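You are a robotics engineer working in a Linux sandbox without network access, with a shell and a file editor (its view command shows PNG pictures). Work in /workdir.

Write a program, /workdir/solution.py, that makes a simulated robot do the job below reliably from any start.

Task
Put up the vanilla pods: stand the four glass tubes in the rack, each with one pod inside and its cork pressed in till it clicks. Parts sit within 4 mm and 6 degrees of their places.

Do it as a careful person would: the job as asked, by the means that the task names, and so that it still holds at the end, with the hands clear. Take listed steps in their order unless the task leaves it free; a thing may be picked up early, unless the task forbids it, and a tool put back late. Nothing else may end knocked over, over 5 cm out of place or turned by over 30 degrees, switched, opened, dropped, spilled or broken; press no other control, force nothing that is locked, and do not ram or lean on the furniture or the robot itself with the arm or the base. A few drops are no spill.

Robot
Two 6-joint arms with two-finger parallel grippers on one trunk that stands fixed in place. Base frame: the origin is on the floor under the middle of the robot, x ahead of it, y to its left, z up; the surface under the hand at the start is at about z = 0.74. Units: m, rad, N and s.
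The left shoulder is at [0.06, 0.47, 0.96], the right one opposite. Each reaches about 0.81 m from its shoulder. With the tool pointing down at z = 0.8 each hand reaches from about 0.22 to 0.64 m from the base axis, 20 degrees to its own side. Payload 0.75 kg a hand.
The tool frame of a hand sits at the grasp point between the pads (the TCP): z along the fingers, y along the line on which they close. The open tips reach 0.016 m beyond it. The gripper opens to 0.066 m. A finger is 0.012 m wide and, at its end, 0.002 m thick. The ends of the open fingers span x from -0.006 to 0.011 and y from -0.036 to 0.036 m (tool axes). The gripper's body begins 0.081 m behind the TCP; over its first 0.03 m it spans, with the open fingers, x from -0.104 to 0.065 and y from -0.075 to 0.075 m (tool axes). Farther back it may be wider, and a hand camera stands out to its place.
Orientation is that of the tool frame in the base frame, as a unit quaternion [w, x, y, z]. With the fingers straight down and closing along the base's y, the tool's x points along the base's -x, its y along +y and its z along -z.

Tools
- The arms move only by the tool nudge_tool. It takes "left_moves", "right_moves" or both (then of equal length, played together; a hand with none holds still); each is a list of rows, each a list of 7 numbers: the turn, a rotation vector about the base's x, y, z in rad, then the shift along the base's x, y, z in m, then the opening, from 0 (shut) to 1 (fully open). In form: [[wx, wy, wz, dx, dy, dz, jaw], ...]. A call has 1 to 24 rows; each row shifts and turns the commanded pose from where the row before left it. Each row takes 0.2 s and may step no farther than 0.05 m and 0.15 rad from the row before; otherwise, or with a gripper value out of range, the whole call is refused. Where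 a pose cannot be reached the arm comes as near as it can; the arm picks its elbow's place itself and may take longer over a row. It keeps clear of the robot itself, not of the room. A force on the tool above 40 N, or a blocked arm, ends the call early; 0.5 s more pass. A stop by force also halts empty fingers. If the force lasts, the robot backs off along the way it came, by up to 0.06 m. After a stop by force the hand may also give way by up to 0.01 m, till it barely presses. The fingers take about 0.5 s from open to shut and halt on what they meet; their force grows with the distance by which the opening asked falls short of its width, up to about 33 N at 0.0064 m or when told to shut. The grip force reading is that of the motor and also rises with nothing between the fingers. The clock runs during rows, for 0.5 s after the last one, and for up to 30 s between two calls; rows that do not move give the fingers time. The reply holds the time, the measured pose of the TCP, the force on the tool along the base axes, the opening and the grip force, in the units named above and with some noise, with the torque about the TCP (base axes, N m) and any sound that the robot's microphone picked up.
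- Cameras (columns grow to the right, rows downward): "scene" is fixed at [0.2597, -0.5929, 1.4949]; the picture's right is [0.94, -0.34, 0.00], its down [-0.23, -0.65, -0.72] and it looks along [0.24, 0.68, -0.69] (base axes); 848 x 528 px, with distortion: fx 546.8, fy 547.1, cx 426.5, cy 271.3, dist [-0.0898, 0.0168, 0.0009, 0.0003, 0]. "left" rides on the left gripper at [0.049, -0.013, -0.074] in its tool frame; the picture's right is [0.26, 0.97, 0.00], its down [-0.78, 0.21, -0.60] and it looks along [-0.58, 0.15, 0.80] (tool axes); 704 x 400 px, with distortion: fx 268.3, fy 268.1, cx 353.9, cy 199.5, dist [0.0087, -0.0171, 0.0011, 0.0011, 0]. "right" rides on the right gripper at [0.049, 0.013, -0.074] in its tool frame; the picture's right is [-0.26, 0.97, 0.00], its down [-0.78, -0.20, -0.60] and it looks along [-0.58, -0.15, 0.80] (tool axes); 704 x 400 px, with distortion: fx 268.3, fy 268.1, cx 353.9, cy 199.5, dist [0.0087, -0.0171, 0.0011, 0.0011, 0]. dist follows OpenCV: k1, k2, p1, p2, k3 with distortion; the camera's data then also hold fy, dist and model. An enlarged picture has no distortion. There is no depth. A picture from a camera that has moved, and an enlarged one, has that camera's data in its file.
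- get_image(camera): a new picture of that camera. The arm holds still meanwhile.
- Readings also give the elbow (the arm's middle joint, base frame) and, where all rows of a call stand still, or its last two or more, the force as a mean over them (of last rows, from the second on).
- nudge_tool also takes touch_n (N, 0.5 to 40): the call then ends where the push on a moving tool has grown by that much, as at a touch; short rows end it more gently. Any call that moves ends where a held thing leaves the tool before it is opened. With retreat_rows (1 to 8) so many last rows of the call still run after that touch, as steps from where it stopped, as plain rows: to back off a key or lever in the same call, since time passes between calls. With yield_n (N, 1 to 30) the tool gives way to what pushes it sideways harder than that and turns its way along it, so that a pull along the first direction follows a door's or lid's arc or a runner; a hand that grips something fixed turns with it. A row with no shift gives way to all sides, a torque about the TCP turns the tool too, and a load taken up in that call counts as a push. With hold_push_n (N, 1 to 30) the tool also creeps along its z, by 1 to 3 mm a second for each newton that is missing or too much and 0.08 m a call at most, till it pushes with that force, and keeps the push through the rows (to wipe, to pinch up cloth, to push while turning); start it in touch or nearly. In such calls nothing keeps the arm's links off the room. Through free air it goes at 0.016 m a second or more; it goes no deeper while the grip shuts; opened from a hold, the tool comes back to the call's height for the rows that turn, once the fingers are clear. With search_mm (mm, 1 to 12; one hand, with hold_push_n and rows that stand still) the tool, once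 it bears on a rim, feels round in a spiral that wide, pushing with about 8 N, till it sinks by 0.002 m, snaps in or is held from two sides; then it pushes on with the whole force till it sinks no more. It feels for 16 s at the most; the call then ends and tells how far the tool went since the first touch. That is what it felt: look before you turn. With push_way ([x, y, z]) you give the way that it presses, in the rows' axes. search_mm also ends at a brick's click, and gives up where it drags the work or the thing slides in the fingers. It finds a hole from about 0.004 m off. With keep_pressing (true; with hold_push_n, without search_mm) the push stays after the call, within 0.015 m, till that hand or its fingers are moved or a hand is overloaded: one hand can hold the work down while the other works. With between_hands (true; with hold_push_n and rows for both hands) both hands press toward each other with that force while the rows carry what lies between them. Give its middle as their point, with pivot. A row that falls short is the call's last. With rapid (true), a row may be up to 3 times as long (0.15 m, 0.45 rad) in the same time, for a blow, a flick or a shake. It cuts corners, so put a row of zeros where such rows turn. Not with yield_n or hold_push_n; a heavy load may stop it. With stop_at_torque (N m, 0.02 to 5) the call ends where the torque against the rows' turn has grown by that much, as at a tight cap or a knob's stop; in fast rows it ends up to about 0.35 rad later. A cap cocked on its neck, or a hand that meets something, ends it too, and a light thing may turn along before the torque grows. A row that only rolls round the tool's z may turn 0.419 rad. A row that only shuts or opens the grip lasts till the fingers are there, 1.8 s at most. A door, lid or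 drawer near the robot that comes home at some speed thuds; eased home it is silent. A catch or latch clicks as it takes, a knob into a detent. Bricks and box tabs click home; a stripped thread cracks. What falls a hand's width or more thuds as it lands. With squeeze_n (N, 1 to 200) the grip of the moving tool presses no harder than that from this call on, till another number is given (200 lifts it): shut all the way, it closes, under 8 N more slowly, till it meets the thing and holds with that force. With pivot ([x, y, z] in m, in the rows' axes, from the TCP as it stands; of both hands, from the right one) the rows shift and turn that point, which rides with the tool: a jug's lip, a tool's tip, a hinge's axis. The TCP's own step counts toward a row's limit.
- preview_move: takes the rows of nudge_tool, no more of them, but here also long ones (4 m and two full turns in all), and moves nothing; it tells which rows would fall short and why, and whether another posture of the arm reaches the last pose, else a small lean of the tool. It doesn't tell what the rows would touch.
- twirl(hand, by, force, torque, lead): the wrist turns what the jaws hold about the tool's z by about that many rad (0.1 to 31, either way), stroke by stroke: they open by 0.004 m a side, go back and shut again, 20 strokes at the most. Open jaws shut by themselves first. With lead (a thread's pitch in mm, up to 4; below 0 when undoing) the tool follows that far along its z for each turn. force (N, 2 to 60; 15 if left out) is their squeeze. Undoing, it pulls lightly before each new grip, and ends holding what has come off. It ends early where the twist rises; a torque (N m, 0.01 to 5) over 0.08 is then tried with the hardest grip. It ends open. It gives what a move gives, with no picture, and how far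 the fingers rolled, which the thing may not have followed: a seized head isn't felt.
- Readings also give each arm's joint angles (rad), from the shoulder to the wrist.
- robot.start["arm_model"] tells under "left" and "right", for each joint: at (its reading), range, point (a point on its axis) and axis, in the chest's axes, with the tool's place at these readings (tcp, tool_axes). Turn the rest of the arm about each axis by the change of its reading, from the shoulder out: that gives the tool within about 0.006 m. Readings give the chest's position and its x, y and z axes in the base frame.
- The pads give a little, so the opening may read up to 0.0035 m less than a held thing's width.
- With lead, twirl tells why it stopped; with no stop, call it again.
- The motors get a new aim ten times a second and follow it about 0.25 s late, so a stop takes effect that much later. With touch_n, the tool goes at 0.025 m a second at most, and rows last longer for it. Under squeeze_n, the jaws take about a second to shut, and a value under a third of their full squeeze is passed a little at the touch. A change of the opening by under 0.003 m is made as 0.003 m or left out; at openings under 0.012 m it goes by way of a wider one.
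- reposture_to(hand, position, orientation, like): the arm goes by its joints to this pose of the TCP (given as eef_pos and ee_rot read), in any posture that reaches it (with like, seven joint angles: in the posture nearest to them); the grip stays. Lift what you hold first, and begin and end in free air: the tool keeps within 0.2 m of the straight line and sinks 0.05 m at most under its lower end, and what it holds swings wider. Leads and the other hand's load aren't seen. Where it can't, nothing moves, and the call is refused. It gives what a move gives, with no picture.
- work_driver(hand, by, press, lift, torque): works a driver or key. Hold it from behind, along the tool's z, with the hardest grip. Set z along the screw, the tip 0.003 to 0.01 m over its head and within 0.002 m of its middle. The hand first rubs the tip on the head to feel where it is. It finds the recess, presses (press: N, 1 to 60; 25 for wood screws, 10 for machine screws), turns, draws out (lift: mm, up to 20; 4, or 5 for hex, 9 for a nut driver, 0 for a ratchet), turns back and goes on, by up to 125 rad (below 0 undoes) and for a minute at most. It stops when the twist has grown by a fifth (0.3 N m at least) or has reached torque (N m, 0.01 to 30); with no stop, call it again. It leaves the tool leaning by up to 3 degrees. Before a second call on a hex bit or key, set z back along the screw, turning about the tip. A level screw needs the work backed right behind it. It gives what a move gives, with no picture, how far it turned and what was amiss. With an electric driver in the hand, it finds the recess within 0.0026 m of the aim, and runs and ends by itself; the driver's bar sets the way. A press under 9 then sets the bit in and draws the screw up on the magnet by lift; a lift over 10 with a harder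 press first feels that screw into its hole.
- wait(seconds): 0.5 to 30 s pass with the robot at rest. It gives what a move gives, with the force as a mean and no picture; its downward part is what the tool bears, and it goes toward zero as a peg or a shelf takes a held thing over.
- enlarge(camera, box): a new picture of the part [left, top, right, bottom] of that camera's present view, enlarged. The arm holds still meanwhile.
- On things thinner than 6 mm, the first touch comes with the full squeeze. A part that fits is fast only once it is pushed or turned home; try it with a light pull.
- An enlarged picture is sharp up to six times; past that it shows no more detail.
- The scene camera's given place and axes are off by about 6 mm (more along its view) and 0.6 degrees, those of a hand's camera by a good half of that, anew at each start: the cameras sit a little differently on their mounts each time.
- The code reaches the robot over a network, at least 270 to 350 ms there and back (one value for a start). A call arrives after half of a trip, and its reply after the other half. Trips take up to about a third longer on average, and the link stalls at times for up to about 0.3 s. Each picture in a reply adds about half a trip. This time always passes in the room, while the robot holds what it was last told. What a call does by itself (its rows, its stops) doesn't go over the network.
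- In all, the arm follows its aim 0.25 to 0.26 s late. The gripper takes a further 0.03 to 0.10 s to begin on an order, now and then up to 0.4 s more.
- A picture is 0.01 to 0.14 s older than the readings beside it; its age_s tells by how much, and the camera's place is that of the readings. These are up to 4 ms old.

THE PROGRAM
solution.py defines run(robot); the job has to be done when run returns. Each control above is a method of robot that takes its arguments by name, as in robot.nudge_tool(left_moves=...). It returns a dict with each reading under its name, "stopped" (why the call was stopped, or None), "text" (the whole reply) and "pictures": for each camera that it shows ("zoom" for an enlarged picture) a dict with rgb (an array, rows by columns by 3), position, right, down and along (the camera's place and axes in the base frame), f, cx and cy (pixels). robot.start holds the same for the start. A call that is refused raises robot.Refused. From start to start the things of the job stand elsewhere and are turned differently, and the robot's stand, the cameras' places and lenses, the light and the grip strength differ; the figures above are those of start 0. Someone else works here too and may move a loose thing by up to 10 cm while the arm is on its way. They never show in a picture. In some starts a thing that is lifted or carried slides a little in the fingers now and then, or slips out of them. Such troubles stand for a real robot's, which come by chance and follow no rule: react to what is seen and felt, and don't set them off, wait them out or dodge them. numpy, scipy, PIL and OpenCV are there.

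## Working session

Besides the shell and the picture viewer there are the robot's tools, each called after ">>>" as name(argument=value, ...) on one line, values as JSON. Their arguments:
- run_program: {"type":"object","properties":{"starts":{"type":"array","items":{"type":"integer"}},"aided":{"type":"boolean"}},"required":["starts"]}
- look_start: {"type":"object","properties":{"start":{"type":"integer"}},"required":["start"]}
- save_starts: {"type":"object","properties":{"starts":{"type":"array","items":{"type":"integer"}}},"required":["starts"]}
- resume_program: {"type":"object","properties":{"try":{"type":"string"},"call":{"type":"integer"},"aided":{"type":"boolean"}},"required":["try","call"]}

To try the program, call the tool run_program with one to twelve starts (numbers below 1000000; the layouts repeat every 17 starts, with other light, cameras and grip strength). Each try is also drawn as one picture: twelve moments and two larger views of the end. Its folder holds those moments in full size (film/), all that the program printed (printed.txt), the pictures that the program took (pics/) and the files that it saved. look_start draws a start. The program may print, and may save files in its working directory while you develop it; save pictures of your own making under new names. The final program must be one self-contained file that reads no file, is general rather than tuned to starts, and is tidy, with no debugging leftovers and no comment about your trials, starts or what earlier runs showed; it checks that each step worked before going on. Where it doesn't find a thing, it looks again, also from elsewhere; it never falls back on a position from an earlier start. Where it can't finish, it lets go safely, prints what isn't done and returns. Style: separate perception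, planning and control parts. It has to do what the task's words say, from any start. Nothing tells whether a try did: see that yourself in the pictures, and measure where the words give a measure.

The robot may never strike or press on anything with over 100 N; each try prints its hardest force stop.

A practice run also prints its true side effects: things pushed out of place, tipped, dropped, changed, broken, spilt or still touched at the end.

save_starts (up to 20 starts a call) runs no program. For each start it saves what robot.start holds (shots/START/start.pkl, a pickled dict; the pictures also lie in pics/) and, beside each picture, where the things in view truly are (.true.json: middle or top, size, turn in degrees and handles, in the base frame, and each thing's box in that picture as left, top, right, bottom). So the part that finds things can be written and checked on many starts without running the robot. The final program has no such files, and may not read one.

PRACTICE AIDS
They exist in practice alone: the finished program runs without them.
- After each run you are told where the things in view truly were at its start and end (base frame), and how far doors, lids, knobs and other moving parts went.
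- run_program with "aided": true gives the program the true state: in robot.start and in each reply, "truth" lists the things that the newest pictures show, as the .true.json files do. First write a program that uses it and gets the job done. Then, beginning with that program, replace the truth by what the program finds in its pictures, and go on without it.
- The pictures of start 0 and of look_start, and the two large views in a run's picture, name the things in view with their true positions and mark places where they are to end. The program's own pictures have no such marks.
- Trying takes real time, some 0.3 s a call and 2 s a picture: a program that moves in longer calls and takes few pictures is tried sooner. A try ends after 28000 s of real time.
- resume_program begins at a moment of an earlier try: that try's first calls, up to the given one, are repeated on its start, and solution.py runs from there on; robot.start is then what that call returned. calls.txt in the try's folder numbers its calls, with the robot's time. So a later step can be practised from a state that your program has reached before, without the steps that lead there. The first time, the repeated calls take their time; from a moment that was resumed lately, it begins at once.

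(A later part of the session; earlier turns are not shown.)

```bash
cd /workdir; cat src/b_parts.py
```

```text
CHANCE_FIT = 0.3  # how well a stroke fits a picture where there is no part
FAINT_FIT, FAIR_FIT, CLEAR_FIT, GOOD_FIT = 0.1, 0.2, 0.3, 0.42  # scores of whole parts


def flanks(heights, radii):
    """Strokes along both sides of a turned body, in the frame whose x axis faces the eye."""
    ends = np.column_stack([np.zeros(len(heights)), np.broadcast_to(radii, len(heights)), heights])
    side = ends[:-1, None] + np.linspace(0.15, 0.85, 3)[:, None] * np.diff(ends, axis=0)[:, None]
    return np.vstack([side, side[:, ::-1] * [1, -1, 1]])


def arcs(height, radius, count, span=np.pi):
    """Strokes round a circle; the middle of the span faces the eye."""
    angles = span * ((2 * np.arange(count)[:, None] + np.linspace(0.3, 1.7, 3)) / count - 1)
    return np.stack([radius * np.cos(angles), radius * np.sin(angles), np.full_like(angles, height)], -1)


class Outline:
    """How a kind of part looks.

    `edges` are pairs of strokes, of three points each, and their weight. `faces` are
    points on its surface with their usual tone, the spread of that tone, and a weight.
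    """

    SLOPES = np.radians(np.arange(-90, 91, 3))

    def __init__(self, kind, edges, faces):
        self.kind = kind
        self.strokes = np.vstack([strokes for strokes, _ in edges])
        self.points = np.vstack([self.strokes.reshape(-1, 3)] + [face[0].reshape(-1, 3) for face in faces])
        self.tones, self.spreads, face_weights = (np.array([face[k] for face in faces for _ in range(face[0].size // 3)])
                                                  for k in (1, 2, 3))
        edge_weights = np.concatenate([np.full(len(strokes), weight) for strokes, weight in edges])
        self.weights = np.array([self.weights_from(slope, edge_weights, face_weights) for slope in self.SLOPES])

    def weights_from(self, slope, edge_weights, face_weights):
        """Weights for an eye at a slope: nothing for what the part hides, less for strokes that coincide."""
        if self.kind != "cork":
            return np.r_[edge_weights, face_weights]
        rays = self.points[:, None] + np.outer(np.arange(0.002, 0.03, 0.001), [np.cos(slope), 0, np.sin(slope)])
        body = [cylinder(np.eye(4), *size) for size in ((0.0134, 0.0004, 0.0115), (0.012, 0, 0.0128),
                                                        (0.0084, -0.0105, 0), (0.007, -0.0128, 0))]
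        edge_free, face_free = np.split(gap(rays, body).min(1) > 0, [3 * len(self.strokes)])
        flat = self.strokes @ np.array([[0, 1, 0], [-np.sin(slope), 0, np.cos(slope)]]).T
        way = flat[:, 2] - flat[:, 0]
        lengths = edge_weights * edge_free.reshape(-1, 3).all(1) * np.linalg.norm(way, axis=1) / 0.006
        apart = (flat[:, None, 1] - flat[:, 1]) @ [1, 1j] / (unit(way) @ [1, 1j] + 1e-9)[:, None]
        same = np.exp(-(apart.real / 0.004) ** 2 - (apart.imag / 0.002) ** 2) * (unit(way) @ unit(way).T) ** 2
        return np.r_[lengths / np.maximum(same @ lengths / (lengths + 1e-9), 1), face_weights * face_free]

    def project(self, view, poses):
        """Pixels and depths of the points for each pose, and the weights of what the view shows."""
        eye = np.einsum("nji,nj->ni", poses[:, :3, :3], view.pose[:3, 3] - poses[:, :3, 3])
        heading, slope = np.arctan2(eye[:, 1], eye[:, 0]), np.arcsin(unit(eye)[:, 2])
        points = carry(poses @ turn(2, heading), self.points)
        if self.kind == "pod":
            points += poses[:, None, :3, 1] * pod_bow(self.points[:, 2])[:, None]
        pixels, depth = view.project(points)
        edges, faces = np.split(view.shows(pixels, depth), [3 * len(self.strokes)], 1)
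        shown = np.hstack([edges.reshape(len(poses), -1, 3).all(2), faces])
        return pixels, depth, shown * self.weights[np.rint(np.degrees(slope) / 3 + 30).astype(int)]

    def evidence(self, view, poses, reach):
        """For each pose, how well each stroke and face point fits the view, from 0 to 1, and their weights."""
        pixels, depth, weights = self.project(view, poses)
        image, edges = part_maps(view, reach * view.focal / max(np.median(depth[0]), 0.05))
        strokes, faces = np.split(pixels, [3 * len(self.strokes)], 1)
        strokes = strokes.reshape(len(poses), -1, 3, 2)
        x, y = np.moveaxis(unit(strokes[:, :, 2] - strokes[:, :, 0]), -1, 0)
        found = view.lookup(edges, strokes).mean(2)
        return np.hstack([1.6 * (found[..., 0] * (y * y - x * x) - found[..., 1] * 2 * x * y),
                          likeness(view.lookup(image, faces), self.tones, self.spreads)]), weights


def likeness(tones, usual, spread):
    return np.exp(-0.5 * (((tones - usual) / spread) ** 2).sum(-1))


LABEL_TONE = (5.0, 0.06, 0.33), (0.55, 0.09, 0.18)
POD_TONE = (3.97, 0.46, 0.43), (0.35, 0.19, 0.23)
HEAD_TONE = (4.45, 0.59, 0.85), (0.55, 0.19, 0.27)
PLUG_TONE = (4.55, 0.45, 0.84), (0.6, 0.15, 0.22)
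REDDISH = (4.4, 0.9, 0.9), (2.0, 0.4, 1.0)


@functools.cache
def outline(kind):
    if kind == "tube":
        half, label, glass = LENGTH[kind] / 2, 0.0123, 0.011
        return Outline(kind, [(flanks(np.linspace(-half, LABEL[0], 6), glass), 0.8),
                              (flanks([LABEL[1], half], glass), 0.8), (flanks(LABEL, label), 2.5),
                              (arcs(LABEL[0], label, 3, 1.3), 1.0), (arcs(LABEL[1], label, 3, 1.3), 1.0),
                              (arcs(-half, glass, 6), 0.4), (arcs(half, glass, 6), 0.4)],
                       [(np.vstack([arcs(z, label, 2, 1.0) for z in np.linspace(*LABEL, 7)[1::2]]), *LABEL_TONE, 0.3)])
    if kind == "pod":
        heights = np.linspace(-0.5, 0.5, 13) * LENGTH[kind]
        tips = np.array([[[0, y, z] for y in (-0.0007, 0, 0.0007)] for z in heights[[0, -1]]])
        return Outline(kind, [(flanks(heights, np.interp(heights, *POD_PROFILE)), 1.0), (tips, 1.5)],
                       [(np.linspace(-0.065, 0.065, 18)[:, None] * UP, *POD_TONE, 0.5)])
    return Outline(kind, [(flanks([0.0005, 0.0115], 0.014), 1.0), (flanks([-0.0105, -0.0005], 0.009), 1.0),
                          (arcs(0.013, 0.0126, 10), 0.7), (arcs(0.0115, 0.014, 10), 1.0),
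                          (arcs(0.0, 0.014, 10), 1.0), (arcs(-0.013, 0.0076, 6), 1.0),
                          (arcs(-0.0005, 0.009, 6), 0.7)],
                   [(np.vstack([arcs(0.013, 0.009, 3), arcs(0.013, 0.004, 1), arcs(0.0, 0.0118, 3),
                                arcs(0.006, 0.014, 2, 1.2)]), *HEAD_TONE, 0.4),
                    (np.vstack([arcs(-0.013, 0.0045, 2), arcs(-0.007, 0.009, 1, 1.2)]), *PLUG_TONE, 0.4)])


def part_maps(view, blur):
    """The picture's tones and edges, blurred by about so many pixels.

    An edge is the doubled angle of its normal, as a vector that is the longer the clearer the edge is.
    """
    level = max(0, round(2 * np.log2(blur / 0.8)))
    if level not in view.maps:
        blur = 0.8 * 2 ** (level / 2)
        image = cv2.GaussianBlur(view.tones(), (0, 0), blur)
        dx, dy = (cv2.Sobel(image, -1, *order, scale=blur / 8) for order in ((1, 0), (0, 1)))
        xx, yy, xy = (cv2.transform(product, np.array([[0.65, 1.2, 0.5]])) for product in (dx * dx, dy * dy, dx * dy))
        scale = 0.65 * (xx + yy) + 1.3 * cv2.GaussianBlur(xx + yy, (0, 0), 2.5 * blur) + 0.03 ** 2
        view.maps[level] = image, np.dstack([(xx - yy) / scale, 2 * xy / scale])
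    return view.maps[level]


def scoring(views, kind, reach, prior=lambda poses: 0):
    """A function that tells the evidence for a part at each of some poses; edges count within the reach."""
    def score(poses):
        values = np.zeros(len(poses))
        for view, chunk in itertools.product(views, np.array_split(np.arange(len(poses)), len(poses) // 2000 + 1)):
            fits, weights = outline(kind).evidence(view, poses[chunk], reach)
            values[chunk] += ((fits - CHANCE_FIT) * weights).sum(1)
        return values + prior(poses)
    return score


def rated(views, kind, pose):
    """The part with a score from 0 to 1, which is high where enough is shown and edges and colours fit all round."""
    model = outline(kind)
    fits, weights = (np.vstack(column) for column in zip(*[model.evidence(view, pose[None], 0.0007) for view in views]))
    edges, colours = ((np.sqrt(np.clip(fit, 0, 1)) * weight).sum() / (weight.sum() + 0.5)
                      for fit, weight in zip(*[np.split(each, [len(model.strokes)], 1) for each in (fits, weights)]))
    share = weights.sum(1).max() / model.weights.sum(1).mean()
    return Part(kind, pose, float(edges ** 2 * colours ** 0.7 * min(1.0, 0.4 + share)))


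def improve(score, pose, spread):
    """The pose near the given one with the best score; the spread is along and about its own axes."""
    return pose @ twist(climb(lambda rows: score(pose @ twist(rows)), np.zeros(6), spread, 5, 100)[0])


def leading_poses(score, poses, kind, count):
    """The best poses that differ clearly from each other."""
    values, ends = score(poses), carry(poses, spine(kind, 2))
    chosen = []
    for _ in range(count):
        chosen.append(values.argmax())
        values[np.linalg.norm(ends - ends[chosen[-1]], axis=-1).max(-1) < 0.009] = -np.inf
    return poses[chosen]


def fit_part(views, kind, starts, prior):
    """The pose that fits best, from any of the starts."""
    fits = []
    for pose in starts:
        for reach, spread in ((0.001, 0.002), (0.0006, 0.0007)):
            score = scoring(views, kind, reach, prior)
            if kind == "pod":
                pose = leading_poses(score, pose @ turn(2, SPINS[::4]), kind, 1)[0]
            pose = improve(score, pose, [spread] * 3 + [1.5 * spread / LENGTH[kind]] * 2 + [0.3 * (kind == "pod")])
        fits.append(pose)
    return leading_poses(score, np.array(fits), kind, 1)[0]


def doubt(misses, spread):
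    """Cost of misses that are mostly within the spread, but now and then far beyond it."""
    return 1.5 * np.log1p((misses / spread) ** 2).reshape(len(misses), -1).sum(1)


def resting(kind, fixtures):
    """Prior of a loose part: it rests on the table or on a fixture, lying or on an end."""
    supports = [TABLE_TOP] + [solid for name, place in fixtures.items()
                              for solid in fixture_solids(name, place, bare=True)]
    rings = carry(flat_pose(*fixtures["pod board"]), RINGS)
    rims = np.vstack([radius * circle(12) + height * UP
                      for height, radius in ((0.013, 0.0126), (0.011, 0.014), (0.0, 0.014), (-0.013, 0.0076))])

    def cork(poses):
        off_ring = np.linalg.norm(poses[:, None, :2, 3] - rings[:, :2], axis=-1).min(1)
        in_its_wall = np.clip(np.minimum(off_ring - 0.003, 0.02 - off_ring) / 0.003, 0, 1)
        tilt = np.degrees(np.arccos(np.clip(poses[:, 2, 2], -1, 1)))
        steady = np.exp(-((tilt[:, None] - CORK_TILTS) / 6) ** 2) @ [3.5, 2, 2, 3.5] - 2
        return steady - 5 * in_its_wall - doubt(gap(carry(poses, rims), supports).min(1) - 0.0005, 0.002)

    def rod(poses):
        gaps = gap(carry(poses, spine(kind, 20)), supports)
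        lying = doubt(gaps.reshape(-1, 2, 10).min(2) - (RADIUS[kind] if kind == "tube" else max(POD_PROFILE[1])), 0.0015)
        standing = doubt(np.column_stack([gaps.min(1), 0.1 * poses[:, :2, 2]]), 0.0015)
        return -np.minimum(lying, standing if kind == "tube" else np.inf)

    return cork if kind == "cork" else rod


def colour_spots(views, kind, area):
    """Points of the area (corners) where a kind's colour stands out, each with the view that shows it best."""
    xs, ys = (np.arange(area[:, k].min(), area[:, k].max(), 0.002) for k in (0, 1))
    points = box_points(xs, ys, [TABLE + 0.026]).reshape(len(xs), len(ys), 3)
    tone, blur = {"tube": (LABEL_TONE, 2.5), "pod": (POD_TONE, 1.5), "cork": (REDDISH, 3.5)}[kind]
    blobs, central = [], []
    for view in views:
        pixels, depth = view.project(points)
        like = likeness(view.lookup(part_maps(view, 1)[0], pixels), *tone) * view.shows(pixels, depth)
        blobs.append(cv2.GaussianBlur(like, (0, 0), blur) - cv2.GaussianBlur(like, (0, 0), 3 * blur))
        central.append(np.maximum(0.6 - np.abs(pixels / view.size - 0.5).max(-1), 0))
    best, best_view = np.max(blobs, 0), np.argmax(np.multiply(blobs, central), 0)
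    peaks = np.argwhere((best > 0.04) & (best == cv2.dilate(best, np.ones((11, 11)))))
    peaks = peaks[np.argsort(-best[tuple(peaks.T)])][:50]
    return [(points[i, j], views[best_view[i, j]]) for i, j in peaks]


def board_poses(kind, fixtures):
    """Poses in which a tube lies on its rests or a cork stands on the pod board; colour tells little there."""
    if kind == "tube":
        x, y, heading = grid(np.arange(-0.015, 0.016, 0.005), np.arange(-0.1, 0.1, 0.003),
                             np.radians([-3, 0, 3, 177, 180, 183]))
        poses = flat_pose(*fixtures["tube board"]) @ flat_pose(x, y, heading) @ turn(1, np.pi / 2)
        return shift((TABLE + 0.027) * UP) @ poses
    x, y, tilt = grid(*[np.arange(-half, half, 0.004) for half in BOARD_HALF["pod board"]], [0, np.pi])
    return shift(RINGS[0, 2] * UP) @ flat_pose(*fixtures["pod board"]) @ flat_pose(x, y, 0) @ turn(1, tilt)


def empty_rings(views, place):
    """The corks that would stand in those rings of the pod board whose dark hole is seen."""
    middles = carry(flat_pose(*place), RINGS)
    points = middles[:, None] + np.vstack([0.004 * circle(8), 0.0115 * circle(8)])
    empty = np.zeros(len(RINGS), bool)
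    for view in views:
        pixels, depth = view.project(points)
        hole, rim = np.split(view.lookup(part_maps(view, 1)[0], pixels)[..., 0], 2, 1)
        empty |= view.shows(pixels, depth).all(1) & (np.median(rim, 1) - np.median(hole, 1) > 0.4)
    return [Part("cork", shift(middle), 1.0) for middle in middles[empty]]


def cork_poses(middles):
    """Corks turned every way, at each of the points."""
    tilt, heading = np.radians([(tilt, heading) for tilt in (0, 30, 64, 90, 120, 150, 180)
                                for heading in range(0, 360, 15 if tilt % 180 else 360)]).T
    return (shift(middles)[:, None] @ turn(2, heading) @ turn(1, tilt)).reshape(-1, 4, 4)


def spot_poses(kind, spot, eye):
    """Poses that a part may have whose colour shows to the eye at the spot."""
    around = np.arange(-0.008, 0.009, 0.004)
    if kind == "cork":
        return cork_poses(spot + box_points(around, around, [-0.006]))
    near = np.array([-0.0035, 0.0, 0.0035])
    heights, asides = (np.mean(LABEL) + near, near) if kind == "tube" else (np.arange(-0.05, 0.051, 0.01), [0.0])
    heading, height, aside = grid(np.radians(np.arange(0, 360, 4)), heights, asides)
    lying = shift(spot) @ turn(2, heading) @ turn(1, np.pi / 2) @ shift(np.column_stack([0 * aside, aside, -height]))
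    if kind == "pod":
        return lying
    label = spot + (eye - spot) * (TABLE + LENGTH[kind] / 2 + np.mean(LABEL) - spot[2]) / (eye[2] - spot[2])
    return np.vstack([lying, shift(label + box_points(1.5 * around, 1.5 * around, [-np.mean(LABEL)]))])


def look_alikes(kind, pose, eye):
    """Poses that look much the same from the eye: nearer or farther, and pitched."""
    ray = unit(pose[:3, 3] - eye)
    depth, pitch = grid(np.arange(-0.06, 0.031, 0.002), [0.0] if kind == "cork" else np.radians(np.arange(-36, 37, 3)))
    poses = twist(np.outer(pitch, np.r_[0, 0, 0, unit(np.cross(ray, pose[:3, 2]))])) @ pose
    poses[:, :3, 3] = pose[:3, 3] + np.outer(depth, ray)
    return poses


def along_fixture(part, fixtures):
    """Whether a part lies on the rack or along a fixture's side, whose edges are easily taken for it."""
    points = carry(part.pose, spine(part.kind, 9))
    solids = [fixture_solids(name, place)[0] for name, place in fixtures.items()]
    beside = np.abs(gap(points * [1, 1, 0] + (BOARD_TOP - 0.03) * UP, solids)) < RADIUS[part.kind] + 0.008
    low = points[:, 2].max() < BOARD_TOP + RADIUS[part.kind] + 0.004
    return points[:, 2].min() > RACK_TOP - 0.005 or part.kind != "cork" and low and beside.mean() > 0.6


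def fit_loose(views, kind, pose, fixtures):
    """The loose part near a pose, whichever way round it lies."""
    views, prior = views_of(views, pose), resting(kind, fixtures)
    if kind == "cork":
        poses = cork_poses(pose[:3, 3] + box_points(*[(-0.004, 0.0, 0.004)] * 3))
        others = leading_poses(scoring(views, kind, 0.0013, prior), poses, kind, 5)
    else:
        others = [pose @ turn(0, np.pi)]
    part = rated(views, kind, fit_part(views, kind, [pose, *others], prior))
    if prior(part.pose[None])[0] < (-3.5 if kind == "cork" else -7) or along_fixture(part, fixtures):
        part.score *= 0.6
    return part


def rough_parts(views, kind, fixtures, area):
    """Parts that may be in the area, the likeliest first, each with the view that it was guessed from."""
    rough = []
    for spot, view in colour_spots(views, kind, area):
        poses = spot_poses(kind, spot, view.pose[:3, 3])
        values = scoring([view], kind, 0.0016)(poses)
        rough.append((Part(kind, poses[values.argmax()], values.max()), view))
    poses = board_poses(kind, fixtures)
    poses = poses[within(poses[:, :3, 3], area)]
    if kind != "pod" and len(poses):
        for pose in leading_poses(scoring(views, kind, 0.0016), poses, kind, min(14, len(poses) // 150 + 1)):
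            values = [scoring([view], kind, 0.0016)(pose[None])[0] for view in views]
            rough.append((Part(kind, pose, max(values)), views[np.argmax(values)]))
    return sorted(rough, key=lambda entry: -entry[0].score)


def find_loose(views, kind, fixtures, area, guesses=(), tries=10):
    """Loose parts of a kind in the area, the clearest first; `guesses` are poses where they may be."""
    prior, eye = resting(kind, fixtures), views[0].pose[:3, 3]
    absent = empty_rings(views, fixtures["pod board"]) if kind == "cork" else []
    fits = [fit_loose(views, kind, pose, fixtures) for pose in guesses]
    for rough, view in rough_parts(views, kind, fixtures, area):
        settled = [part for part in absent + fits if part.score > GOOD_FIT]
        if len(fits) < tries and not any(overlap(rough, part, view.pose[:3, 3]) for part in settled):
            spread = [0.0015, 0.0015, 0.005 if kind == "pod" else 0.002] + [0.004 / LENGTH[kind]] * 2 + [0.5]
            poses = look_alikes(kind, improve(scoring([view], kind, 0.001), rough.pose, spread), view.pose[:3, 3])
            values = scoring(views_of(views, rough.pose), kind, 0.001, prior)(poses)
            fits.append(fit_loose(views, kind, poses[values.argmax()], fixtures))
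    found = []
    for part in sorted(fits, key=lambda part: -part.score):
        if part.score > FAIR_FIT and not any(overlap(part, other, eye) for other in absent + found):
            found.append(part)
    return [part for part in found if within(part.pose[:3, 3], WORK_AREA)]


def weigh_doubts(parts, world, eye):
    """The parts, the likeliest first; those that were of no use before lose some of their score."""
    for part, doubted in itertools.product(parts, world.doubted):
        if part.kind == doubted.kind and overlap(part, doubted, eye):
            part.score *= 0.6
    return sorted(parts, key=lambda part: -part.score)


def views_of(views, pose):
    """The views that hold the place of a pose."""
    margins = [np.abs(view.project(pose[None, :3, 3])[0][0] / view.size - 0.5).max() for view in views]
    return [view for view, margin in zip(views, margins) if margin <= max(0.5, min(margins))]


def parallax(views, area):
    """Sine of the widest angle, seen from above, at which two of the views look at an area."""
    ways = [unit(area.mean(0)[:2] - view.pose[:2, 3]) for view in views]
    return max((abs(np.linalg.det(pair)) for pair in itertools.combinations(ways, 2)), default=0.0)


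def overlap(a, b, eye):
    """Whether two parts of a kind are in truth one: they share their room, or one covers the other to the eye."""
    ours, theirs = (carry(part.pose, spine(part.kind, 21)) for part in (a, b))
    apart = np.linalg.norm(ours[:, None] - theirs, axis=-1).min(1)
    aside = np.linalg.norm(np.cross(ours[:, None] - eye, unit(theirs - eye)), axis=-1).min(1)
    return (apart < 0.005 + RADIUS[a.kind]).mean() > 0.25 or (aside < 0.008).mean() > 0.6


def refit_loose(views, part, fixtures):
    """A loose part as seen anew near where it was, or None."""
    parts = find_loose(views, part.kind, fixtures, surround(part, 0.03), [part.pose], 6)
    return next((each for each in parts if each.score > CLEAR_FIT and distance(each.pose, part.pose) < 0.03), None)


def refit_held(views, held, tool):
    """A held part as it truly sits in the fingers, where it may have slid and turned; or None."""
    kind, centre = held.kind, FINGERTIP - 0.008 * UP
    gripped, play = carry(inverse(held.pose), centre[None])[0, 2] * UP, 0.002 / LENGTH[kind]

    def prior(poses):
        in_hand = inverse(tool) @ poses
        slid = carry(in_hand, gripped[None])[:, 0] - carry(held.pose, gripped[None])
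        turned = np.linalg.norm(in_hand[:, :3, 2] - held.pose[:3, 2], axis=1)
        return -doubt(np.column_stack([slid / 0.004, in_hand[:, 1, 2] / play, turned / (1.5 * play)]), 1)

    angles = np.arange(-180, 180, 12) if kind == "cork" else np.arange(-70, 71, 2.5)
    angle, along, across, aside = grid(np.radians(angles), np.linspace(-0.15, 0.15, 11) * max(LENGTH[kind], 0.06),
                                       np.arange(-0.015, 0.016, 0.003), [-0.003, 0, 0.003])
    poses = tool @ shift(centre) @ turn(1, angle) @ shift(-centre) @ held.pose
    poses[:, :3, 3] += (along[:, None] * poses[:, :3, 2] + aside[:, None] * tool[:3, 1]
                        + across[:, None] * np.cross(tool[:3, 1], poses[:, :3, 2]))
    starts = [tool @ held.pose, *leading_poses(scoring(views, kind, 0.0013, prior), poses, kind, 3)]
    part = rated(views, kind, fit_part(views, kind, starts, prior))
    return Part(kind, inverse(tool) @ part.pose, part.score) if part.score > FAIR_FIT else None


def fit_seated(views, kind, seat):
    """A tube or cork that stands upright at its seat or a little beside it."""
    def prior(poses):
        return -0.5 * (((poses[:, :3, 3] - seat[:3, 3]) / [0.003, 0.003, 0.002]) ** 2).sum(1)

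    place, views = np.zeros(3), views_of(views, seat @ shift(np.mean(LABEL) * (kind == "tube") * UP))
    for reach, spread in ((0.0016, 0.003), (0.001, 0.0012), (0.0006, 0.0006)):
        score = scoring(views, kind, reach, prior)
        place = climb(lambda rows: score(shift(rows) @ seat), place, [spread] * 3, 3, 80)[0]
    return rated(views, kind, shift(place) @ seat)


def register(view, world, kind, hole):
    """Correct a view's pose by what a part of the kind is put into. Returns whether that worked."""
    if kind == "tube":
        return register_on_rack(view, world.fixtures["rack"])
    view.hide_behind(rack_block(world))
    return register_on_tube(view, world.seat("tube", hole))


def register_on_tube(view, seat):
    """Shift a view's pose so that it shows a standing tube right at its seat. Returns whether that worked."""
    tube = fit_seated([view], "tube", seat)
    view.pose = seat @ inverse(tube.pose) @ view.pose
    return tube.score > 0.12


def pod_shadow(view, seat):
    """How much darker than beside it the darkest line down a standing tube is; None if too little is shown."""
    way = view.pose[:3, 3] - seat[:3, 3]
    across = unit(np.cross(UP, way))
    low, high = grid(*[np.arange(-0.008, 0.0081, 0.001)] * 2)
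    share = np.linspace(0, 1, 16)
    aside = (np.outer(low, 1 - share) + np.outer(high, share))[..., None] + [-0.005, -0.0012, 0.0012, 0.005]
    heights = RACK_TOP + 0.008 + 0.066 * share - seat[2, 3]
    pixels, depth = view.project(seat[:3, 3] + aside[..., None] * across + heights[:, None, None] * UP)
    shown = view.shows(pixels, depth).all((0, 2))
    if shown.sum() < 10 or abs(unit(way)[2]) > 0.8:
        return None
    light = view.lookup(part_maps(view, 0.0006 * view.focal / depth.mean())[0], pixels[:, shown])[..., 0]
    darker = np.minimum(light[..., 0], light[..., 3]) - np.maximum(light[..., 1], light[..., 2])
    return float(np.median(darker, 1).max())


def find_contents(views, world, hole):
    """What a hole holds. Less evidence is asked for what is known to be there."""
    known = world.filled[hole]
    tube, cork = (fit_seated(views, kind, world.seat(kind, hole)) for kind in ("tube", "cork"))
    if tube.score < (0.05 if "tube" in known else 0.15):
        return set()
    shadows = [shadow for shadow in (pod_shadow(view, tube.pose) for view in views) if shadow is not None]
    has_pod = max(shadows) > (0.12 if "pod" in known else 0.2) if shadows else "pod" in known
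    has_cork = cork.score > (0.12 if "cork" in known else 0.3)
    return {"tube"} | ({"pod"} if has_pod else set()) | ({"cork"} | known & {"click"} if has_cork else set())


def hide_behind_rack(views, world):
    for view in views:
        view.hide_behind(rack_block(world))
    return views


def mask_views(views, world):
    """Note in the views what the rack, its tubes and the leaflet hide of the table."""
    tubes = [block(world.seat("tube", hole), (-0.013, -0.013, -0.08), (0.013, 0.013, 0.098))
             for hole, kinds in enumerate(world.filled) if kinds]
    for view, solid in itertools.product(views, [rack_block(world), *LEAFLET, *tubes]):
        view.hide_behind(solid)
    return views


def update_world(world, views, held_kinds):
    """Find what is in each hole, and as many loose parts as are neither there nor held."""
    hide_behind_rack(views, world)
    world.filled = [find_contents(views, world, hole) for hole in range(len(HOLES))]
    mask_views(views, world)
    known, world.loose = world.loose, []
    for kind in KINDS:
        count = sum(kind not in kinds for kinds in world.filled) - held_kinds.count(kind)
        guesses = [part.pose for part in known if part.kind == kind]
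        if count > 0:
            parts = find_loose(views, kind, world.fixtures, WORK_AREA, guesses)
            world.loose += weigh_doubts(parts, world, views[0].pose[:3, 3])[:count]
```

```bash
cd /workdir; cat src/c_plan.py
```

```text
# =============================================================================
# Planning: clearance, paths, grasps, viewpoints, the way of the rack
# =============================================================================

def block(pose, low, high):
    """A solid: inverse pose of its middle, half sizes, and whether it is round."""
    low, high = np.array(low, float), np.array(high, float)
    return inverse(pose @ shift((low + high) / 2)), (high - low) / 2, False


def cylinder(pose, radius, low, high):
    return inverse(pose @ shift((low + high) / 2 * UP)), np.array([radius, (high - low) / 2]), True


def part_solids(kind, pose):
    half = LENGTH[kind] / 2
    if kind == "cork":
        return [cylinder(pose, RADIUS[kind], 0, half), cylinder(pose, PLUG_RADIUS, -half, 0)]
    return [cylinder(pose, RADIUS[kind], -half, half)]


def fixture_solids(name, place, bare=False):
    """The solids of a fixture; `bare` leaves out the lips of its rests and its rings."""
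    pose = flat_pose(*place)
    if name == "rack":
        return [block(pose, (-a, -b, 0), (a, b, top))
                for (a, b), top in ((RACK_FOOT_HALF, BOARD_TOP), (RACK_BLOCK_HALF, RACK_TOP))]
    a, b = BOARD_HALF[name]
    solids = [block(pose, (-a, -b, 0), (a, b, BOARD_TOP))]
    if name == "tube board":
        return solids + [block(pose, (x - 0.005, -0.11, TABLE), (x + 0.005, 0.11, TABLE + (0.015 if bare else 0.024)))
                         for x in (-0.054, 0.054)]
    solids += [block(pose, (x - 0.004, -0.09, TABLE), (x + 0.004, 0.09, TABLE + (0.021 if bare else 0.027)))
               for x in (0.0, 0.07)]
    return solids + [cylinder(pose @ shift(ring), 0.0135, -0.022, 0) for ring in RINGS if not bare]


def rack_block(world):
    a, b = RACK_BLOCK_HALF
    return block(flat_pose(*world.fixtures["rack"]), (-a, -b, TABLE), (a, b, RACK_TOP))


def arm_solids(arm, q, opening):
    tool, bones = arm.tool(q), arm.bones(q)
    solids = [block(tool, piece.min(0), piece.max(0)) for piece in hand_pieces(opening)[2:]]
    for side, (near, far) in itertools.product((-1, 1), ((0.016, -0.005), (-0.005, -0.03), (-0.03, -0.078))):
        corners = np.vstack([finger_slice(side, opening, z) for z in (near, far)])
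        solids.append(block(tool, corners.min(0), corners.max(0)))
    return solids + [cylinder(axis_pose(a, b - a), 0.045, -0.045, np.linalg.norm(b - a) + 0.035)
                     for a, b in zip(bones, bones[1:])]


TABLE_TOP = block(np.eye(4), (-2, -2, -1), (2, 2, TABLE))
LEAFLET = [block(np.eye(4), (0.73, -0.2, -1), (2, 0.32, 0.79)), block(np.eye(4), (0.765, -0.2, -1), (2, 0.4, 1.03))]
ROOM = [TABLE_TOP, *LEAFLET,
        block(np.eye(4), (-2, -2, -1), (0.20, 2, 0.835)),  # the robot's stand
        block(np.eye(4), (0.85, -2, -1), (2, 2, 3)),       # window
        block(np.eye(4), (-2, 0.66, -1), (2, 2, 3))]       # wall


def world_solids(world, without=()):
    """The room, the fixtures and the parts, but for the parts and fixture names left out."""
    solids = list(ROOM)
    for name, place in world.fixtures.items():
        if name not in without:
            solids += fixture_solids(name, place)
    for part in world.loose:
        if part not in without:
            solids += part_solids(part.kind, part.pose)
    for hole, kinds in enumerate(world.filled):
        for kind in kinds & {"tube", "cork"}:
            solids += part_solids(kind, world.seat(kind, hole))
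    return solids


def gap(points, solids):
    """Signed distance from each point to the nearest solid."""
    flat = points.reshape(-1, 3).astype(np.float32).T
    nearest = np.full(flat.shape[1], 1.0, np.float32)
    for pose, half, is_round in solids:
        local = np.abs(pose[:3, :3].astype(np.float32) @ flat + pose[:3, 3:].astype(np.float32))
        if is_round:
            local = np.stack([np.sqrt(local[0] ** 2 + local[1] ** 2), local[2]])
        local -= half[:, None].astype(np.float32)
        outside = np.sqrt((np.maximum(local, 0) ** 2).sum(0))
        np.minimum(nearest, outside + np.minimum(local.max(0), 0), out=nearest)
    return nearest.reshape(points.shape[:-1])


def clearance(arm, q, opening, solids, held=None):
    """Least room left round the arm in each posture; far from the fingertips more is asked for."""
    points = np.vstack(hand_pieces(opening))
    padding = np.clip(-0.1 * points[:, 2], 0, 0.008)
    bulk = points[:, 2] < -0.07
    tool, bones = arm.tool(q), arm.bones(q)
    hand = carry(tool, points)
    room = (gap(hand, solids) - padding).min(-1)
    share = np.linspace(0, 1, 8)[:, None]
    forearm = bones[..., 1:2, :] * (1 - share) + bones[..., 2:, :] * share
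    room = np.minimum(room, gap(forearm, solids).min(-1) - 0.045)
    own = np.linalg.norm(hand[..., bulk, None, :] - forearm[..., None, 2:6, :], axis=-1).min((-1, -2))
    room = np.where(own < 0.05, np.minimum(room, own - 0.05), room)
    if held is not None:
        half, radius = LENGTH[held.kind] / 2, RADIUS[held.kind]
        core = spine(held.kind, 12) * (1 - radius / half)
        room = np.minimum(room, gap(carry(tool @ held.pose, core), solids).min(-1) - radius)
    return room


def joint_line(a, b, step=0.05):
    return np.linspace(a, b, int(np.abs(b - a).max() / step) + 2)


def tool_line(arm, start, goal, step=0.005):
    """Postures that take the tool straight from one pose to another."""
    spin = turn_between(start, goal)
    count = int(max(distance(start, goal) / step, np.linalg.norm(spin) / 0.06)) + 2
    share = np.linspace(0, 1, count)[:, None]
    poses = twist(share * np.r_[0, 0, 0, spin]) @ start
    poses[:, :3, 3] = start[:3, 3] + share * (goal[:3, 3] - start[:3, 3])
    return arm.solve(poses)


def plan_path(arm, start, goal, opening, solids, held=None):
    """Corner postures of a free path, or None. It keeps 3 cm off things except near its ends."""
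    ends = np.array([start, goal])
    end_room = clearance(arm, ends, opening, solids, held)
    end_points = arm.tool(ends)[:, :3, 3]

    def is_free(a, b):
        line = joint_line(a, b)
        away = np.linalg.norm(arm.tool(line)[:, None, :3, 3] - end_points, axis=-1)
        needed = np.minimum(0.03, (end_room - 0.003 + 0.15 * away).min(-1))
        return all((clearance(arm, line[k::4], opening, solids, held) >= needed[k::4]).all()
                   for k in (2, 0, 1, 3) if k < len(line))

    if is_free(start, goal):
        return [goal]
    random = np.random.default_rng(0)
    between = start + random.choice([0, 0, 0.3, 0.5, 0.7, 1, 1], (400, 1)) * (goal - start)
    offsets = random.normal(0, 0.05, (400, 3)) + random.uniform(0.02, 0.2, (400, 1)) * UP
    vias = np.vstack([arm.solve(shift(offsets) @ arm.tool(between)),
                      between + random.normal(0, 0.3, (400, 6))])
    vias = vias[joint_margin(vias) > 0]
    vias = vias[clearance(arm, vias, opening, solids, held) > 0.035]
    weights = np.array([3, 3, 2, 1, 1, 0.5])
    length = sum(np.linalg.norm((vias - end) * weights, axis=1) for end in ends)
    from_start, to_goal = [], []
    for via in vias[np.argsort(length)][:120]:
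        first, second = is_free(start, via), is_free(via, goal)
        if first and second:
            return [via, goal]
        pairs = [(via, b) for b in to_goal[:3]] if first else [(a, via) for a in from_start[:3] if second]
        for a, b in pairs:
            if is_free(a, b):
                return [a, b, goal]
        from_start += [via] * first
        to_goal += [via] * second
    return None


@dataclass(frozen=True)
class Handling:
    """How a kind of part is taken and put in place."""
    heights: tuple     # places along its axis where it may be gripped, the best first
    angles: tuple      # degrees between the fingers and the part's downward direction
    best_angle: float
    depth: float       # how far beyond the TCP its axis is held
    leeway: float      # least gap between the fingertips and what it lies on
    opening: float     # of the fingers, to take it
    squeeze: float
    release: float     # height of its middle when it is let go; None: with the fingers at the mouth
    entry: float       # height of its middle when it is about to enter


HANDLING = {
    "tube": Handling((0.02, 0.03, 0.005), tuple(range(65, 120, 5)), 90, 0.005, 0.003, 0.042, 20,
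                     SEAT["tube"], RACK_TOP + LENGTH["tube"] / 2),
    "pod": Handling((0.05, 0.018, -0.005), tuple(range(50, 131, 5)), 80, 0.007, 0.0005, 0.024, 8,
                    None, MOUTH + LENGTH["pod"] / 2),
    "cork": Handling((0.0065,), tuple(range(0, 175, 6)), 20, 0.007, 0.003, 0.041, 30,
                     MOUTH, MOUTH + LENGTH["cork"] / 2)}
HOVER = 0.015    # gap under a part that waits above its place
STANDOFF = 0.06  # from where the open hand goes straight to a part


def lifted(tools, height):
    return shift(np.multiply.outer(height, UP)) @ tools


def withdrawn(tools, length=STANDOFF):
    """Tool poses drawn straight back along the fingers."""
    return tools @ shift(-length * UP)


def poised(tools, length=STANDOFF):
    """Tool poses on the way to picks, which leads down halfway between the fingers and the vertical."""
    return tools @ shift(length * unit(tools[..., 2, :3] * [1, 0, 1] - UP))


def station_cost(arm, stages):
    """Cost of each of some ways to do a step; infinite where it cannot be done.

    A stage is (tool poses, opening, solids, held part, room wanted).
    """
    postures = [arm.solve(tools) for tools, *_ in stages]
    cost = np.zeros(postures[0].shape[:-1])
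    for q in postures:
        margin = joint_margin(q)
        jump = np.abs(q - postures[0]).max(-1)
        cost = np.maximum(cost, np.where((margin > 0) & (jump < 1.2), np.exp(-np.abs(margin) / 0.15), np.inf))
    for q, (tools, opening, solids, held, wanted) in zip(postures, stages):
        live = np.isfinite(cost)
        if live.any():
            carried = held and Part(held.kind, np.broadcast_to(held.pose, tools.shape)[live])
            room = clearance(arm, q[live], opening, solids, carried)
            cost[live] += np.where(room > 0, 2 * np.maximum(0, 1 - room / wanted) ** 2, np.inf)
    return cost


def pick_cost(arm, tools, kind, solids):
    stages = ((tools, 0.006), (poised(tools, 0.02), 0.006), (poised(tools), 0.015), (lifted(tools, STANDOFF), 0.015))
    return station_cost(arm, [(poses, HANDLING[kind].opening, solids, None, room) for poses, room in stages])


def raised(tools, kind, floor):
    """Picks that are raised off the floor under a part, as far as still gives a hold; and what that costs."""
    handling = HANDLING[kind]
    spread, shut = (carry(tools, FINGERTIP + box_points([-0.005, 0.005], [-half, half], [0]))[..., 2].min(-1)
                    for half in (handling.opening / 2 + 0.002, 0.0))
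    bite = carry(tools, np.array([[PAD_X, 0, handling.depth]]))[..., 0, 2] - shut
    lift = np.maximum(np.minimum(floor + handling.leeway - spread, bite - 0.002), 0)
    return lifted(tools, lift), (lift / 0.008) ** 2


def floor_under(part, world):
    """Height of the board or the table under a part."""
    under = part.pose[None, :3, 3] * [1, 1, 0] + (TABLE + BOARD_TOP) / 2 * UP
    return BOARD_TOP if gap(under, world_solids(World(world.fixtures)))[0] < 0 else TABLE


def release_height(kind, in_hand):
    """Height of a part's middle when it is let go in its place."""
    if HANDLING[kind].release is not None:
        return np.full(in_hand.shape[:-2], HANDLING[kind].release)
    tips = carry(inverse(in_hand), finger_slice(1, 0, 0.016))
    roots = carry(inverse(in_hand), finger_slice(1, 0, -0.022))
    return MOUTH + 0.006 - np.minimum(tips[..., 2], roots[..., 2]).min(-1)


def rise(held, gap):
    """How far a held part is above where it is let go, when there is a gap between it and its hole."""
    return HANDLING[held.kind].entry + gap - release_height(held.kind, held.pose)


def place_poses(world, kind, hole, in_hand, spin):
    """Tool poses that hold a part where it is let go, turned about the vertical by the spins."""
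    x, y, _ = world.seat(kind, hole)[:3, 3]
    return lifted(flat_pose(x, y, spin), release_height(kind, in_hand)) @ inverse(in_hand)


def place_cost(arm, tools, held, solids):
    width = 2 * RADIUS[held.kind]
    leaving = [(withdrawn(tools, length), width + 0.012, solids, None, room)
               for length, room in ((0, 0.008), (0.025, 0.008), (STANDOFF, 0.015))]
    return station_cost(arm, leaving + [(lifted(tools, rise(held, HOVER)), width, solids, held, 0.012)])


def grips_for(kind):
    """Candidate grips across a part's axis, as tool poses in its frame, and what each one costs."""
    handling = HANDLING[kind]
    rank, angle, flip = grid(range(len(handling.heights)), handling.angles, (0, np.pi))
    grips = (shift(np.outer(handling.heights, UP)[rank]) @ turn(1, np.pi - np.radians(angle)) @ turn(2, flip)
             @ shift([-PAD_X, 0, -handling.depth]))
    return grips, 0.5 * rank + ((angle - handling.best_angle) / (25 if kind == "tube" else 70)) ** 2


def best_picks(arm, world, part, grips):
    """For each grip, the best tool pose that takes the part with it, and its cost."""
    level = np.arctan2(part.pose[2, 1], part.pose[2, 0])
    tools = part.pose @ turn(2, level + SPINS) @ grips[:, None]
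    tools, cost = raised(tools, part.kind, floor_under(part, world))
    cost += pick_cost(arm, tools, part.kind, world_solids(world, [part]))
    cost += 6 * tools[..., 2, 1] ** 2 + 5 * max(0.0, 0.45 - part.score)
    for miss in world.misses:
        cost += 2 / (1 + (((tools - miss) / [1, 1, 1, 0.03]) ** 2).sum((-1, -2)))
    return tools[np.arange(len(grips)), cost.argmin(1)], cost.min(1)


def best_places(arm, world, kind, hole, in_hand, solids):
    """For each pose in the hand, the best tool pose that puts the part in place, and its cost."""
    held = np.repeat(in_hand, len(SPINS), 0)
    tools = place_poses(world, kind, hole, held, np.tile(SPINS, len(in_hand)))
    cost = place_cost(arm, tools, Part(kind, held), solids).reshape(len(in_hand), -1)
    return tools.reshape(cost.shape + (4, 4))[np.arange(len(in_hand)), cost.argmin(1)], cost.min(1)


def plan_transfer(arm, world, part, hole):
    """Cost and pick pose of the best way to bring a loose part straight to its place."""
    grips, cost = grips_for(part.kind)
    picks, picking = best_picks(arm, world, part, grips)
    cost = cost + picking
    live = np.isfinite(cost)
    if live.any():
        cost[live] += best_places(arm, world, part.kind, hole, inverse(grips[live]),
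                                  world_solids(world, [part]))[1]
    return cost.min(), picks[cost.argmin()]


def lying_poses(kind):
    """Poses in which a part may be laid on the free table."""
    x, y, heading, tilt = grid((0.28, 0.34, 0.40), (-0.32, -0.24, -0.16, 0.22, 0.32, 0.42), SPINS[::4],
                               np.radians([90, 105, 180] if kind == "cork" else [90]))
    height = TABLE + 0.001 + RADIUS[kind] * np.sin(tilt) - LENGTH[kind] / 2 * np.cos(tilt)
    return shift(np.column_stack([x, y, height])) @ turn(2, heading) @ turn(1, tilt)


def level_grips(arm, poses, kind, grips, solids):
    """Tool poses [pose, grip] that hold parts on the table from above, and their costs."""
    level = np.arctan2(grips[:, 0, 1], grips[:, 1, 1])
    tools = poses[:, None] @ turn(2, np.array([level, level + np.pi]))[:, None] @ grips
    tools = np.where((tools[0, ..., 2, 2] < tools[1, ..., 2, 2] + 0.01)[..., None, None], tools[0], tools[1])
    tools, cost = raised(tools, kind, TABLE)
    return tools, cost + pick_cost(arm, tools, kind, solids)


def plan_laying(arm, world, kind, grips, hole):
    """For each grip, the tool pose and cost of laying a part down where it is easy to bring to its hole."""
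    solids = world_solids(world)
    poses = lying_poses(kind)
    poses = poses[gap(carry(poses, spine(kind, 5)), solids[1:]).min(-1) > RADIUS[kind] + 0.025]
    tools, cost = level_grips(arm, poses, kind, grips, solids)
    later, onward = grips_for(kind)
    onward = onward + best_places(arm, world, kind, hole, inverse(later), solids)[1]
    live = np.isfinite(onward)
    onward = (level_grips(arm, poses, kind, later[live], solids)[1] + onward[live]).min(1, initial=8.0)
    cost += (onward + 4 * np.abs(poses[:, 2, 2]))[:, None]
    return tools[cost.argmin(0), np.arange(len(grips))], cost.min(0)


def plan_relay(arm, world, part, hole):
    """Cost and pick pose of the best way to lay an awkward part down anew."""
    picks, cost = best_picks(arm, world, part, grips_for(part.kind)[0])
    live = np.isfinite(cost)
    if live.any():
        cost[live] += plan_laying(arm, world, part.kind, inverse(part.pose) @ picks[live], hole)[1]
    return cost.min(), picks[cost.argmin()]


def plan_pick(arms, world, parts, hole):
    """The best arm, part and pick pose, or None; a part that can go straight to the hole comes first."""
    pairs = list(itertools.product(arms, parts))
    for planner in (plan_transfer, plan_relay):
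        plans = [planner(arm, world, part, hole) for arm, part in pairs]
        if any(np.isfinite(cost) for cost, _ in plans):
            best = np.argmin([cost for cost, _ in plans])
            return *pairs[best], plans[best][1]
    return None


def plan_press(arm, world, hole):
    """Cost and tool pose of the best way to set the shut fingertips on top of a cork."""
    lean, heading, roll = grid(np.radians([0, 10, 20, 30, 40]), SPINS[::2], SPINS[::4])
    top = world.seat("cork", hole) @ shift(LENGTH["cork"] / 2 * UP)
    tools = top @ turn(2, heading) @ turn(1, np.pi - lean) @ turn(2, roll) @ shift(-FINGERTIP)
    solids = world_solids(world)
    cost = station_cost(arm, [(lifted(tools, height), 0.0, solids, None, room)
                              for height, room in ((0.008, 0.002), (STANDOFF, 0.02))])
    cost += 4 * lean ** 2 + 3 * tools[:, 2, 0] ** 2
    return cost.min(), tools[cost.argmin()]


RACK_GOAL = np.array([0.385, 0.025, -0.22])  # where both hands reach over all holes
RACK_SLACK = np.array([0.03, 0.04, 0.28])
RACK_GYRATION = 0.059


def rack_offset(places):
    """How far the rack is from its goal; up to one is near enough."""
    offset = places - RACK_GOAL
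    offset[..., 2] = (offset[..., 2] + np.pi / 2) % np.pi - np.pi / 2
    return np.linalg.norm(offset / RACK_SLACK, axis=-1)


def trail(place, handles, paths, steering):
    """Places of the rack as a point of its long axis is drawn along each path and steered by so many rad a metre."""
    yaws = [np.full(len(paths), place[2])]
    for step in np.diff(paths, axis=1).transpose(1, 2, 0):
        across = step[1] * np.cos(yaws[-1]) - step[0] * np.sin(yaws[-1])
        yaws.append(yaws[-1] + across * handles / (handles ** 2 + RACK_GYRATION ** 2) + steering * np.hypot(*step))
    yaws = np.array(yaws).T
    return np.dstack([paths - handles[:, None, None] * np.dstack([np.cos(yaws), np.sin(yaws)]), yaws])


def drag_routes(world, count=16000):
    """Handles, rack places and costs of ways to slide the rack toward its goal, the best first."""
    random, place = np.random.default_rng(0), world.fixtures["rack"]
    kinds = np.column_stack(grid([-0.092, -0.06, -0.03, 0.0, 0.03, 0.06, 0.092], [0.5, 1.0]))
    group = random.integers(len(kinds), size=count)
    handles, extent = kinds[group].T
    start = place[:2] + np.outer(handles, [np.cos(place[2]), np.sin(place[2])])
    goal = RACK_GOAL[:2] + np.outer(handles * random.choice([-1, 1], count), [1, RACK_GOAL[2]])
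    end = start + extent[:, None] * (goal - start) + random.normal(0, 0.025, (count, 2))
    bend = (start + end) / 2 + random.normal(0, 0.25, (count, 2)) * np.linalg.norm(end - start, axis=1)[:, None]
    share = np.linspace(0, 1, 13)[:, None]
    paths = (1 - share) ** 2 * start[:, None] + 2 * share * (1 - share) * bend[:, None] + share ** 2 * end[:, None]
    steering = random.uniform(-4, 4, count)
    places = trail(place, handles, paths, steering)
    length = np.linalg.norm(np.diff(paths, axis=1), axis=2).sum(1)
    cost = (rack_offset(places[:, -1]) ** 2 + 2 * length + 0.3 * np.abs(np.diff(places[..., 2])).sum(1)
            + 0.03 * steering ** 2)

    def leading(number):
        return np.concatenate([np.argsort(np.where(group == k, cost, np.inf))[:number] for k in range(len(kinds))])

    live = leading(200)
    cost[np.setdiff1d(np.arange(count), live)] = np.inf
    outline = carry(flat_pose(*places[live].transpose(2, 0, 1)), rectangle_edges(RACK_FOOT_HALF, TABLE + 0.006, 7)[0])
    fixed = world_solids(World(world.fixtures), ["rack"])[1:]
    parts = [solid for part in world.loose for solid in part_solids(part.kind, part.pose)]
    for solids, weight in ((fixed, 10.0), (parts, 0.5)):
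        room = gap(outline, solids).min(-1)
        cost[live] += weight * np.clip((np.minimum(room[:, :1], 0.015) - room) / 0.015, 0, 2).max(1) ** 2
    return [(handles[k], places[k], cost[k]) for k in sorted(leading(6), key=cost.__getitem__)]


def plan_drag(arms, world):
    """Arm, rack places and tool poses that slide the rack nearer, gripped across its block; or None."""
    lean, flip = grid(np.radians(np.arange(-70, 71, 10)), (0, np.pi))
    best, lowest = None, rack_offset(world.fixtures["rack"]) ** 2 + 0.5
    around = world_solids(World(world.fixtures, world.loose), ["rack"])
    own = world_solids(World({"rack": world.fixtures["rack"]}, [], world.filled))
    for (handle, places, cost), arm in itertools.product(drag_routes(world), arms):
        if cost > lowest or rack_offset(places[-1]) > rack_offset(places[0]) - 0.5:
            continue
        grips = (shift([handle, 0, RACK_TOP - 0.014]) @ turn(1, np.pi - lean) @ turn(2, flip)
                 @ shift([-PAD_X, 0, -0.008]))
        tools = flat_pose(*places.T) @ grips[:, None]
        q = arm.solve(np.concatenate([tools, poised(tools[:, [0, -1]])], 1))
        margin = joint_margin(q).min(1)
        total = cost + 0.3 * lean ** 2 + np.exp(-np.abs(margin) / 0.1)
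        total[(margin < 0.04) | (np.abs(np.diff(q[:, :-2], axis=1)).max((1, 2)) > 0.5)] = np.inf
        for k in np.argsort(total)[:4]:
            if (total[k] < lowest and clearance(arm, q[k], FULL_OPENING, around).min() > 0.008
                    and clearance(arm, q[k, [0, -2]], FULL_OPENING, own).min() > -0.003):
                best, lowest = (arm, places, tools[k]), total[k]
    return best


def sight(eye, points, solids):
    """Whether each of the points is in plain sight of each eye [..., 3]."""
    way = eye[..., None, :] - points
    steps = np.minimum(0.022 + 0.012 * np.arange(24) * (1 + np.arange(24) / 16),
                       np.linalg.norm(way, axis=-1, keepdims=True))
    rays = points[:, None] + unit(way)[..., None, :] * steps[..., None]
    return gap(rays, solids).min(-1) > 0.002


def framed(arm, q, points):
    """Whether each of the points is in the picture of the hand's camera, and not behind its fingers."""
    in_tool = carry(inverse(arm.tool(q)), points)
    in_camera, way = carry(inverse(arm.mount), in_tool), in_tool - arm.mount[:3, 3]
    return (np.abs(in_camera[..., :2]) < [1.2, 0.68] * in_camera[..., 2:]).all(-1) & (way[..., 0] > -0.48 * way[..., 2])


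def plan_views(arm, q, points, solids, steepness, random):
    """Postures from which a hand's camera sees the points; each two in a row look from different sides."""
    middle = points.mean(0)
    reach, heading, slope, roll = grid((0.16, 0.21, 0.26, 0.32), SPINS[::2], np.radians([12, 25, 38, 52, 66]), SPINS[::4])
    gaze = shift(middle) @ turn(2, heading) @ turn(1, np.pi / 2 + slope) @ turn(2, roll) @ shift(-np.outer(reach, UP))
    postures = arm.solve(gaze @ turn(1, 0.22) @ shift(-arm.mount[:3, 3]))
    live = np.flatnonzero(joint_margin(postures) > 0.05)
    live = live[clearance(arm, postures[live], 0.0, solids) > 0.035]
    postures, heading = postures[live], heading[live]
    seen = framed(arm, postures, points) & sight(gaze[live, :3, 3], points, solids)
    cost = (4 * reach[live] + 2 * (slope[live] - steepness) ** 2 + 6 * (1 - seen.mean(1))
            + random.uniform(0, 0.3, len(live)))
    travel = np.abs(postures[:, None] - postures).max(-1)
    pairs = ((cost + 0.15 * np.abs(postures - q).max(1))[:, None] + cost + 0.15 * travel
             + 3 * np.cos(heading[:, None] - heading) ** 2 + 9 * (travel == 0))
    chosen = []
    for _ in range(min(3, len(live) // 2)):
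        pair = list(np.unravel_index(pairs.argmin(), pairs.shape))
        pairs[pair], pairs[:, pair] = np.inf, np.inf
        chosen += pair
    return postures[chosen]


WORK_AREA = box_points(np.linspace(0.2, 0.73, 8), np.linspace(-0.52, 0.65, 14), [TABLE])
SURVEY_AREAS = [box_points(np.linspace(x - 0.14, x + 0.14, 3), np.linspace(y - 0.2, y + 0.2, 4), [TABLE + 0.02])
                for x in (0.57, 0.34) for y in (0.43, 0.07, -0.29)]


def plan_rest(arm, eye):
    """A folded posture that hides little of the table from the eye."""
    postures = np.radians([[yaw, -45, 132, 0, 72, 0] for yaw in (0, 25, -20, 50, -45, -75)])
    postures = postures[clearance(arm, postures, FULL_OPENING, world_solids(World())) > 0.02]
    seen = [sight(eye, WORK_AREA, arm_solids(arm, q, FULL_OPENING)).mean() for q in postures]
    return postures[np.argmax(np.array(seen) - 0.01 * np.abs(postures[:, 0]))]


# Postures, in degrees, from which each hand's camera sees the boards and the rack in varied ways.
CALIBRATION_POSTURES = {
    "left": [[-19, -14, 146, 90, 33, 60], [3, 53, 40, 38, 86, 156], [7, 32, 79, 49, 66, 141],
             [47, 33, 81, -37, 56, 69], [44, 4, 128, -63, 29, 86], [22, 46, 48, -14, 101, -17],
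             [15, 44, 67, 54, 77, -53], [37, 43, 48, -13, 84, -158], [65, 36, 80, -57, 76, -115],
             [63, 20, 95, -63, 48, -112]],
    "right": [[-10, -11, 140, 60, 47, -74], [27, 49, 51, 33, 70, -160], [43, 1, 105, -21, 38, -141],
              [60, 51, 33, -36, 80, -146], [50, 37, 49, -35, 86, -163], [72, 43, 58, -59, 76, -100],
              [28, 55, 46, 59, 63, 48], [12, 48, 57, 64, 77, 99], [76, 48, 55, -46, 68, 87],
              [60, 17, 112, -64, 39, 93]]}
```

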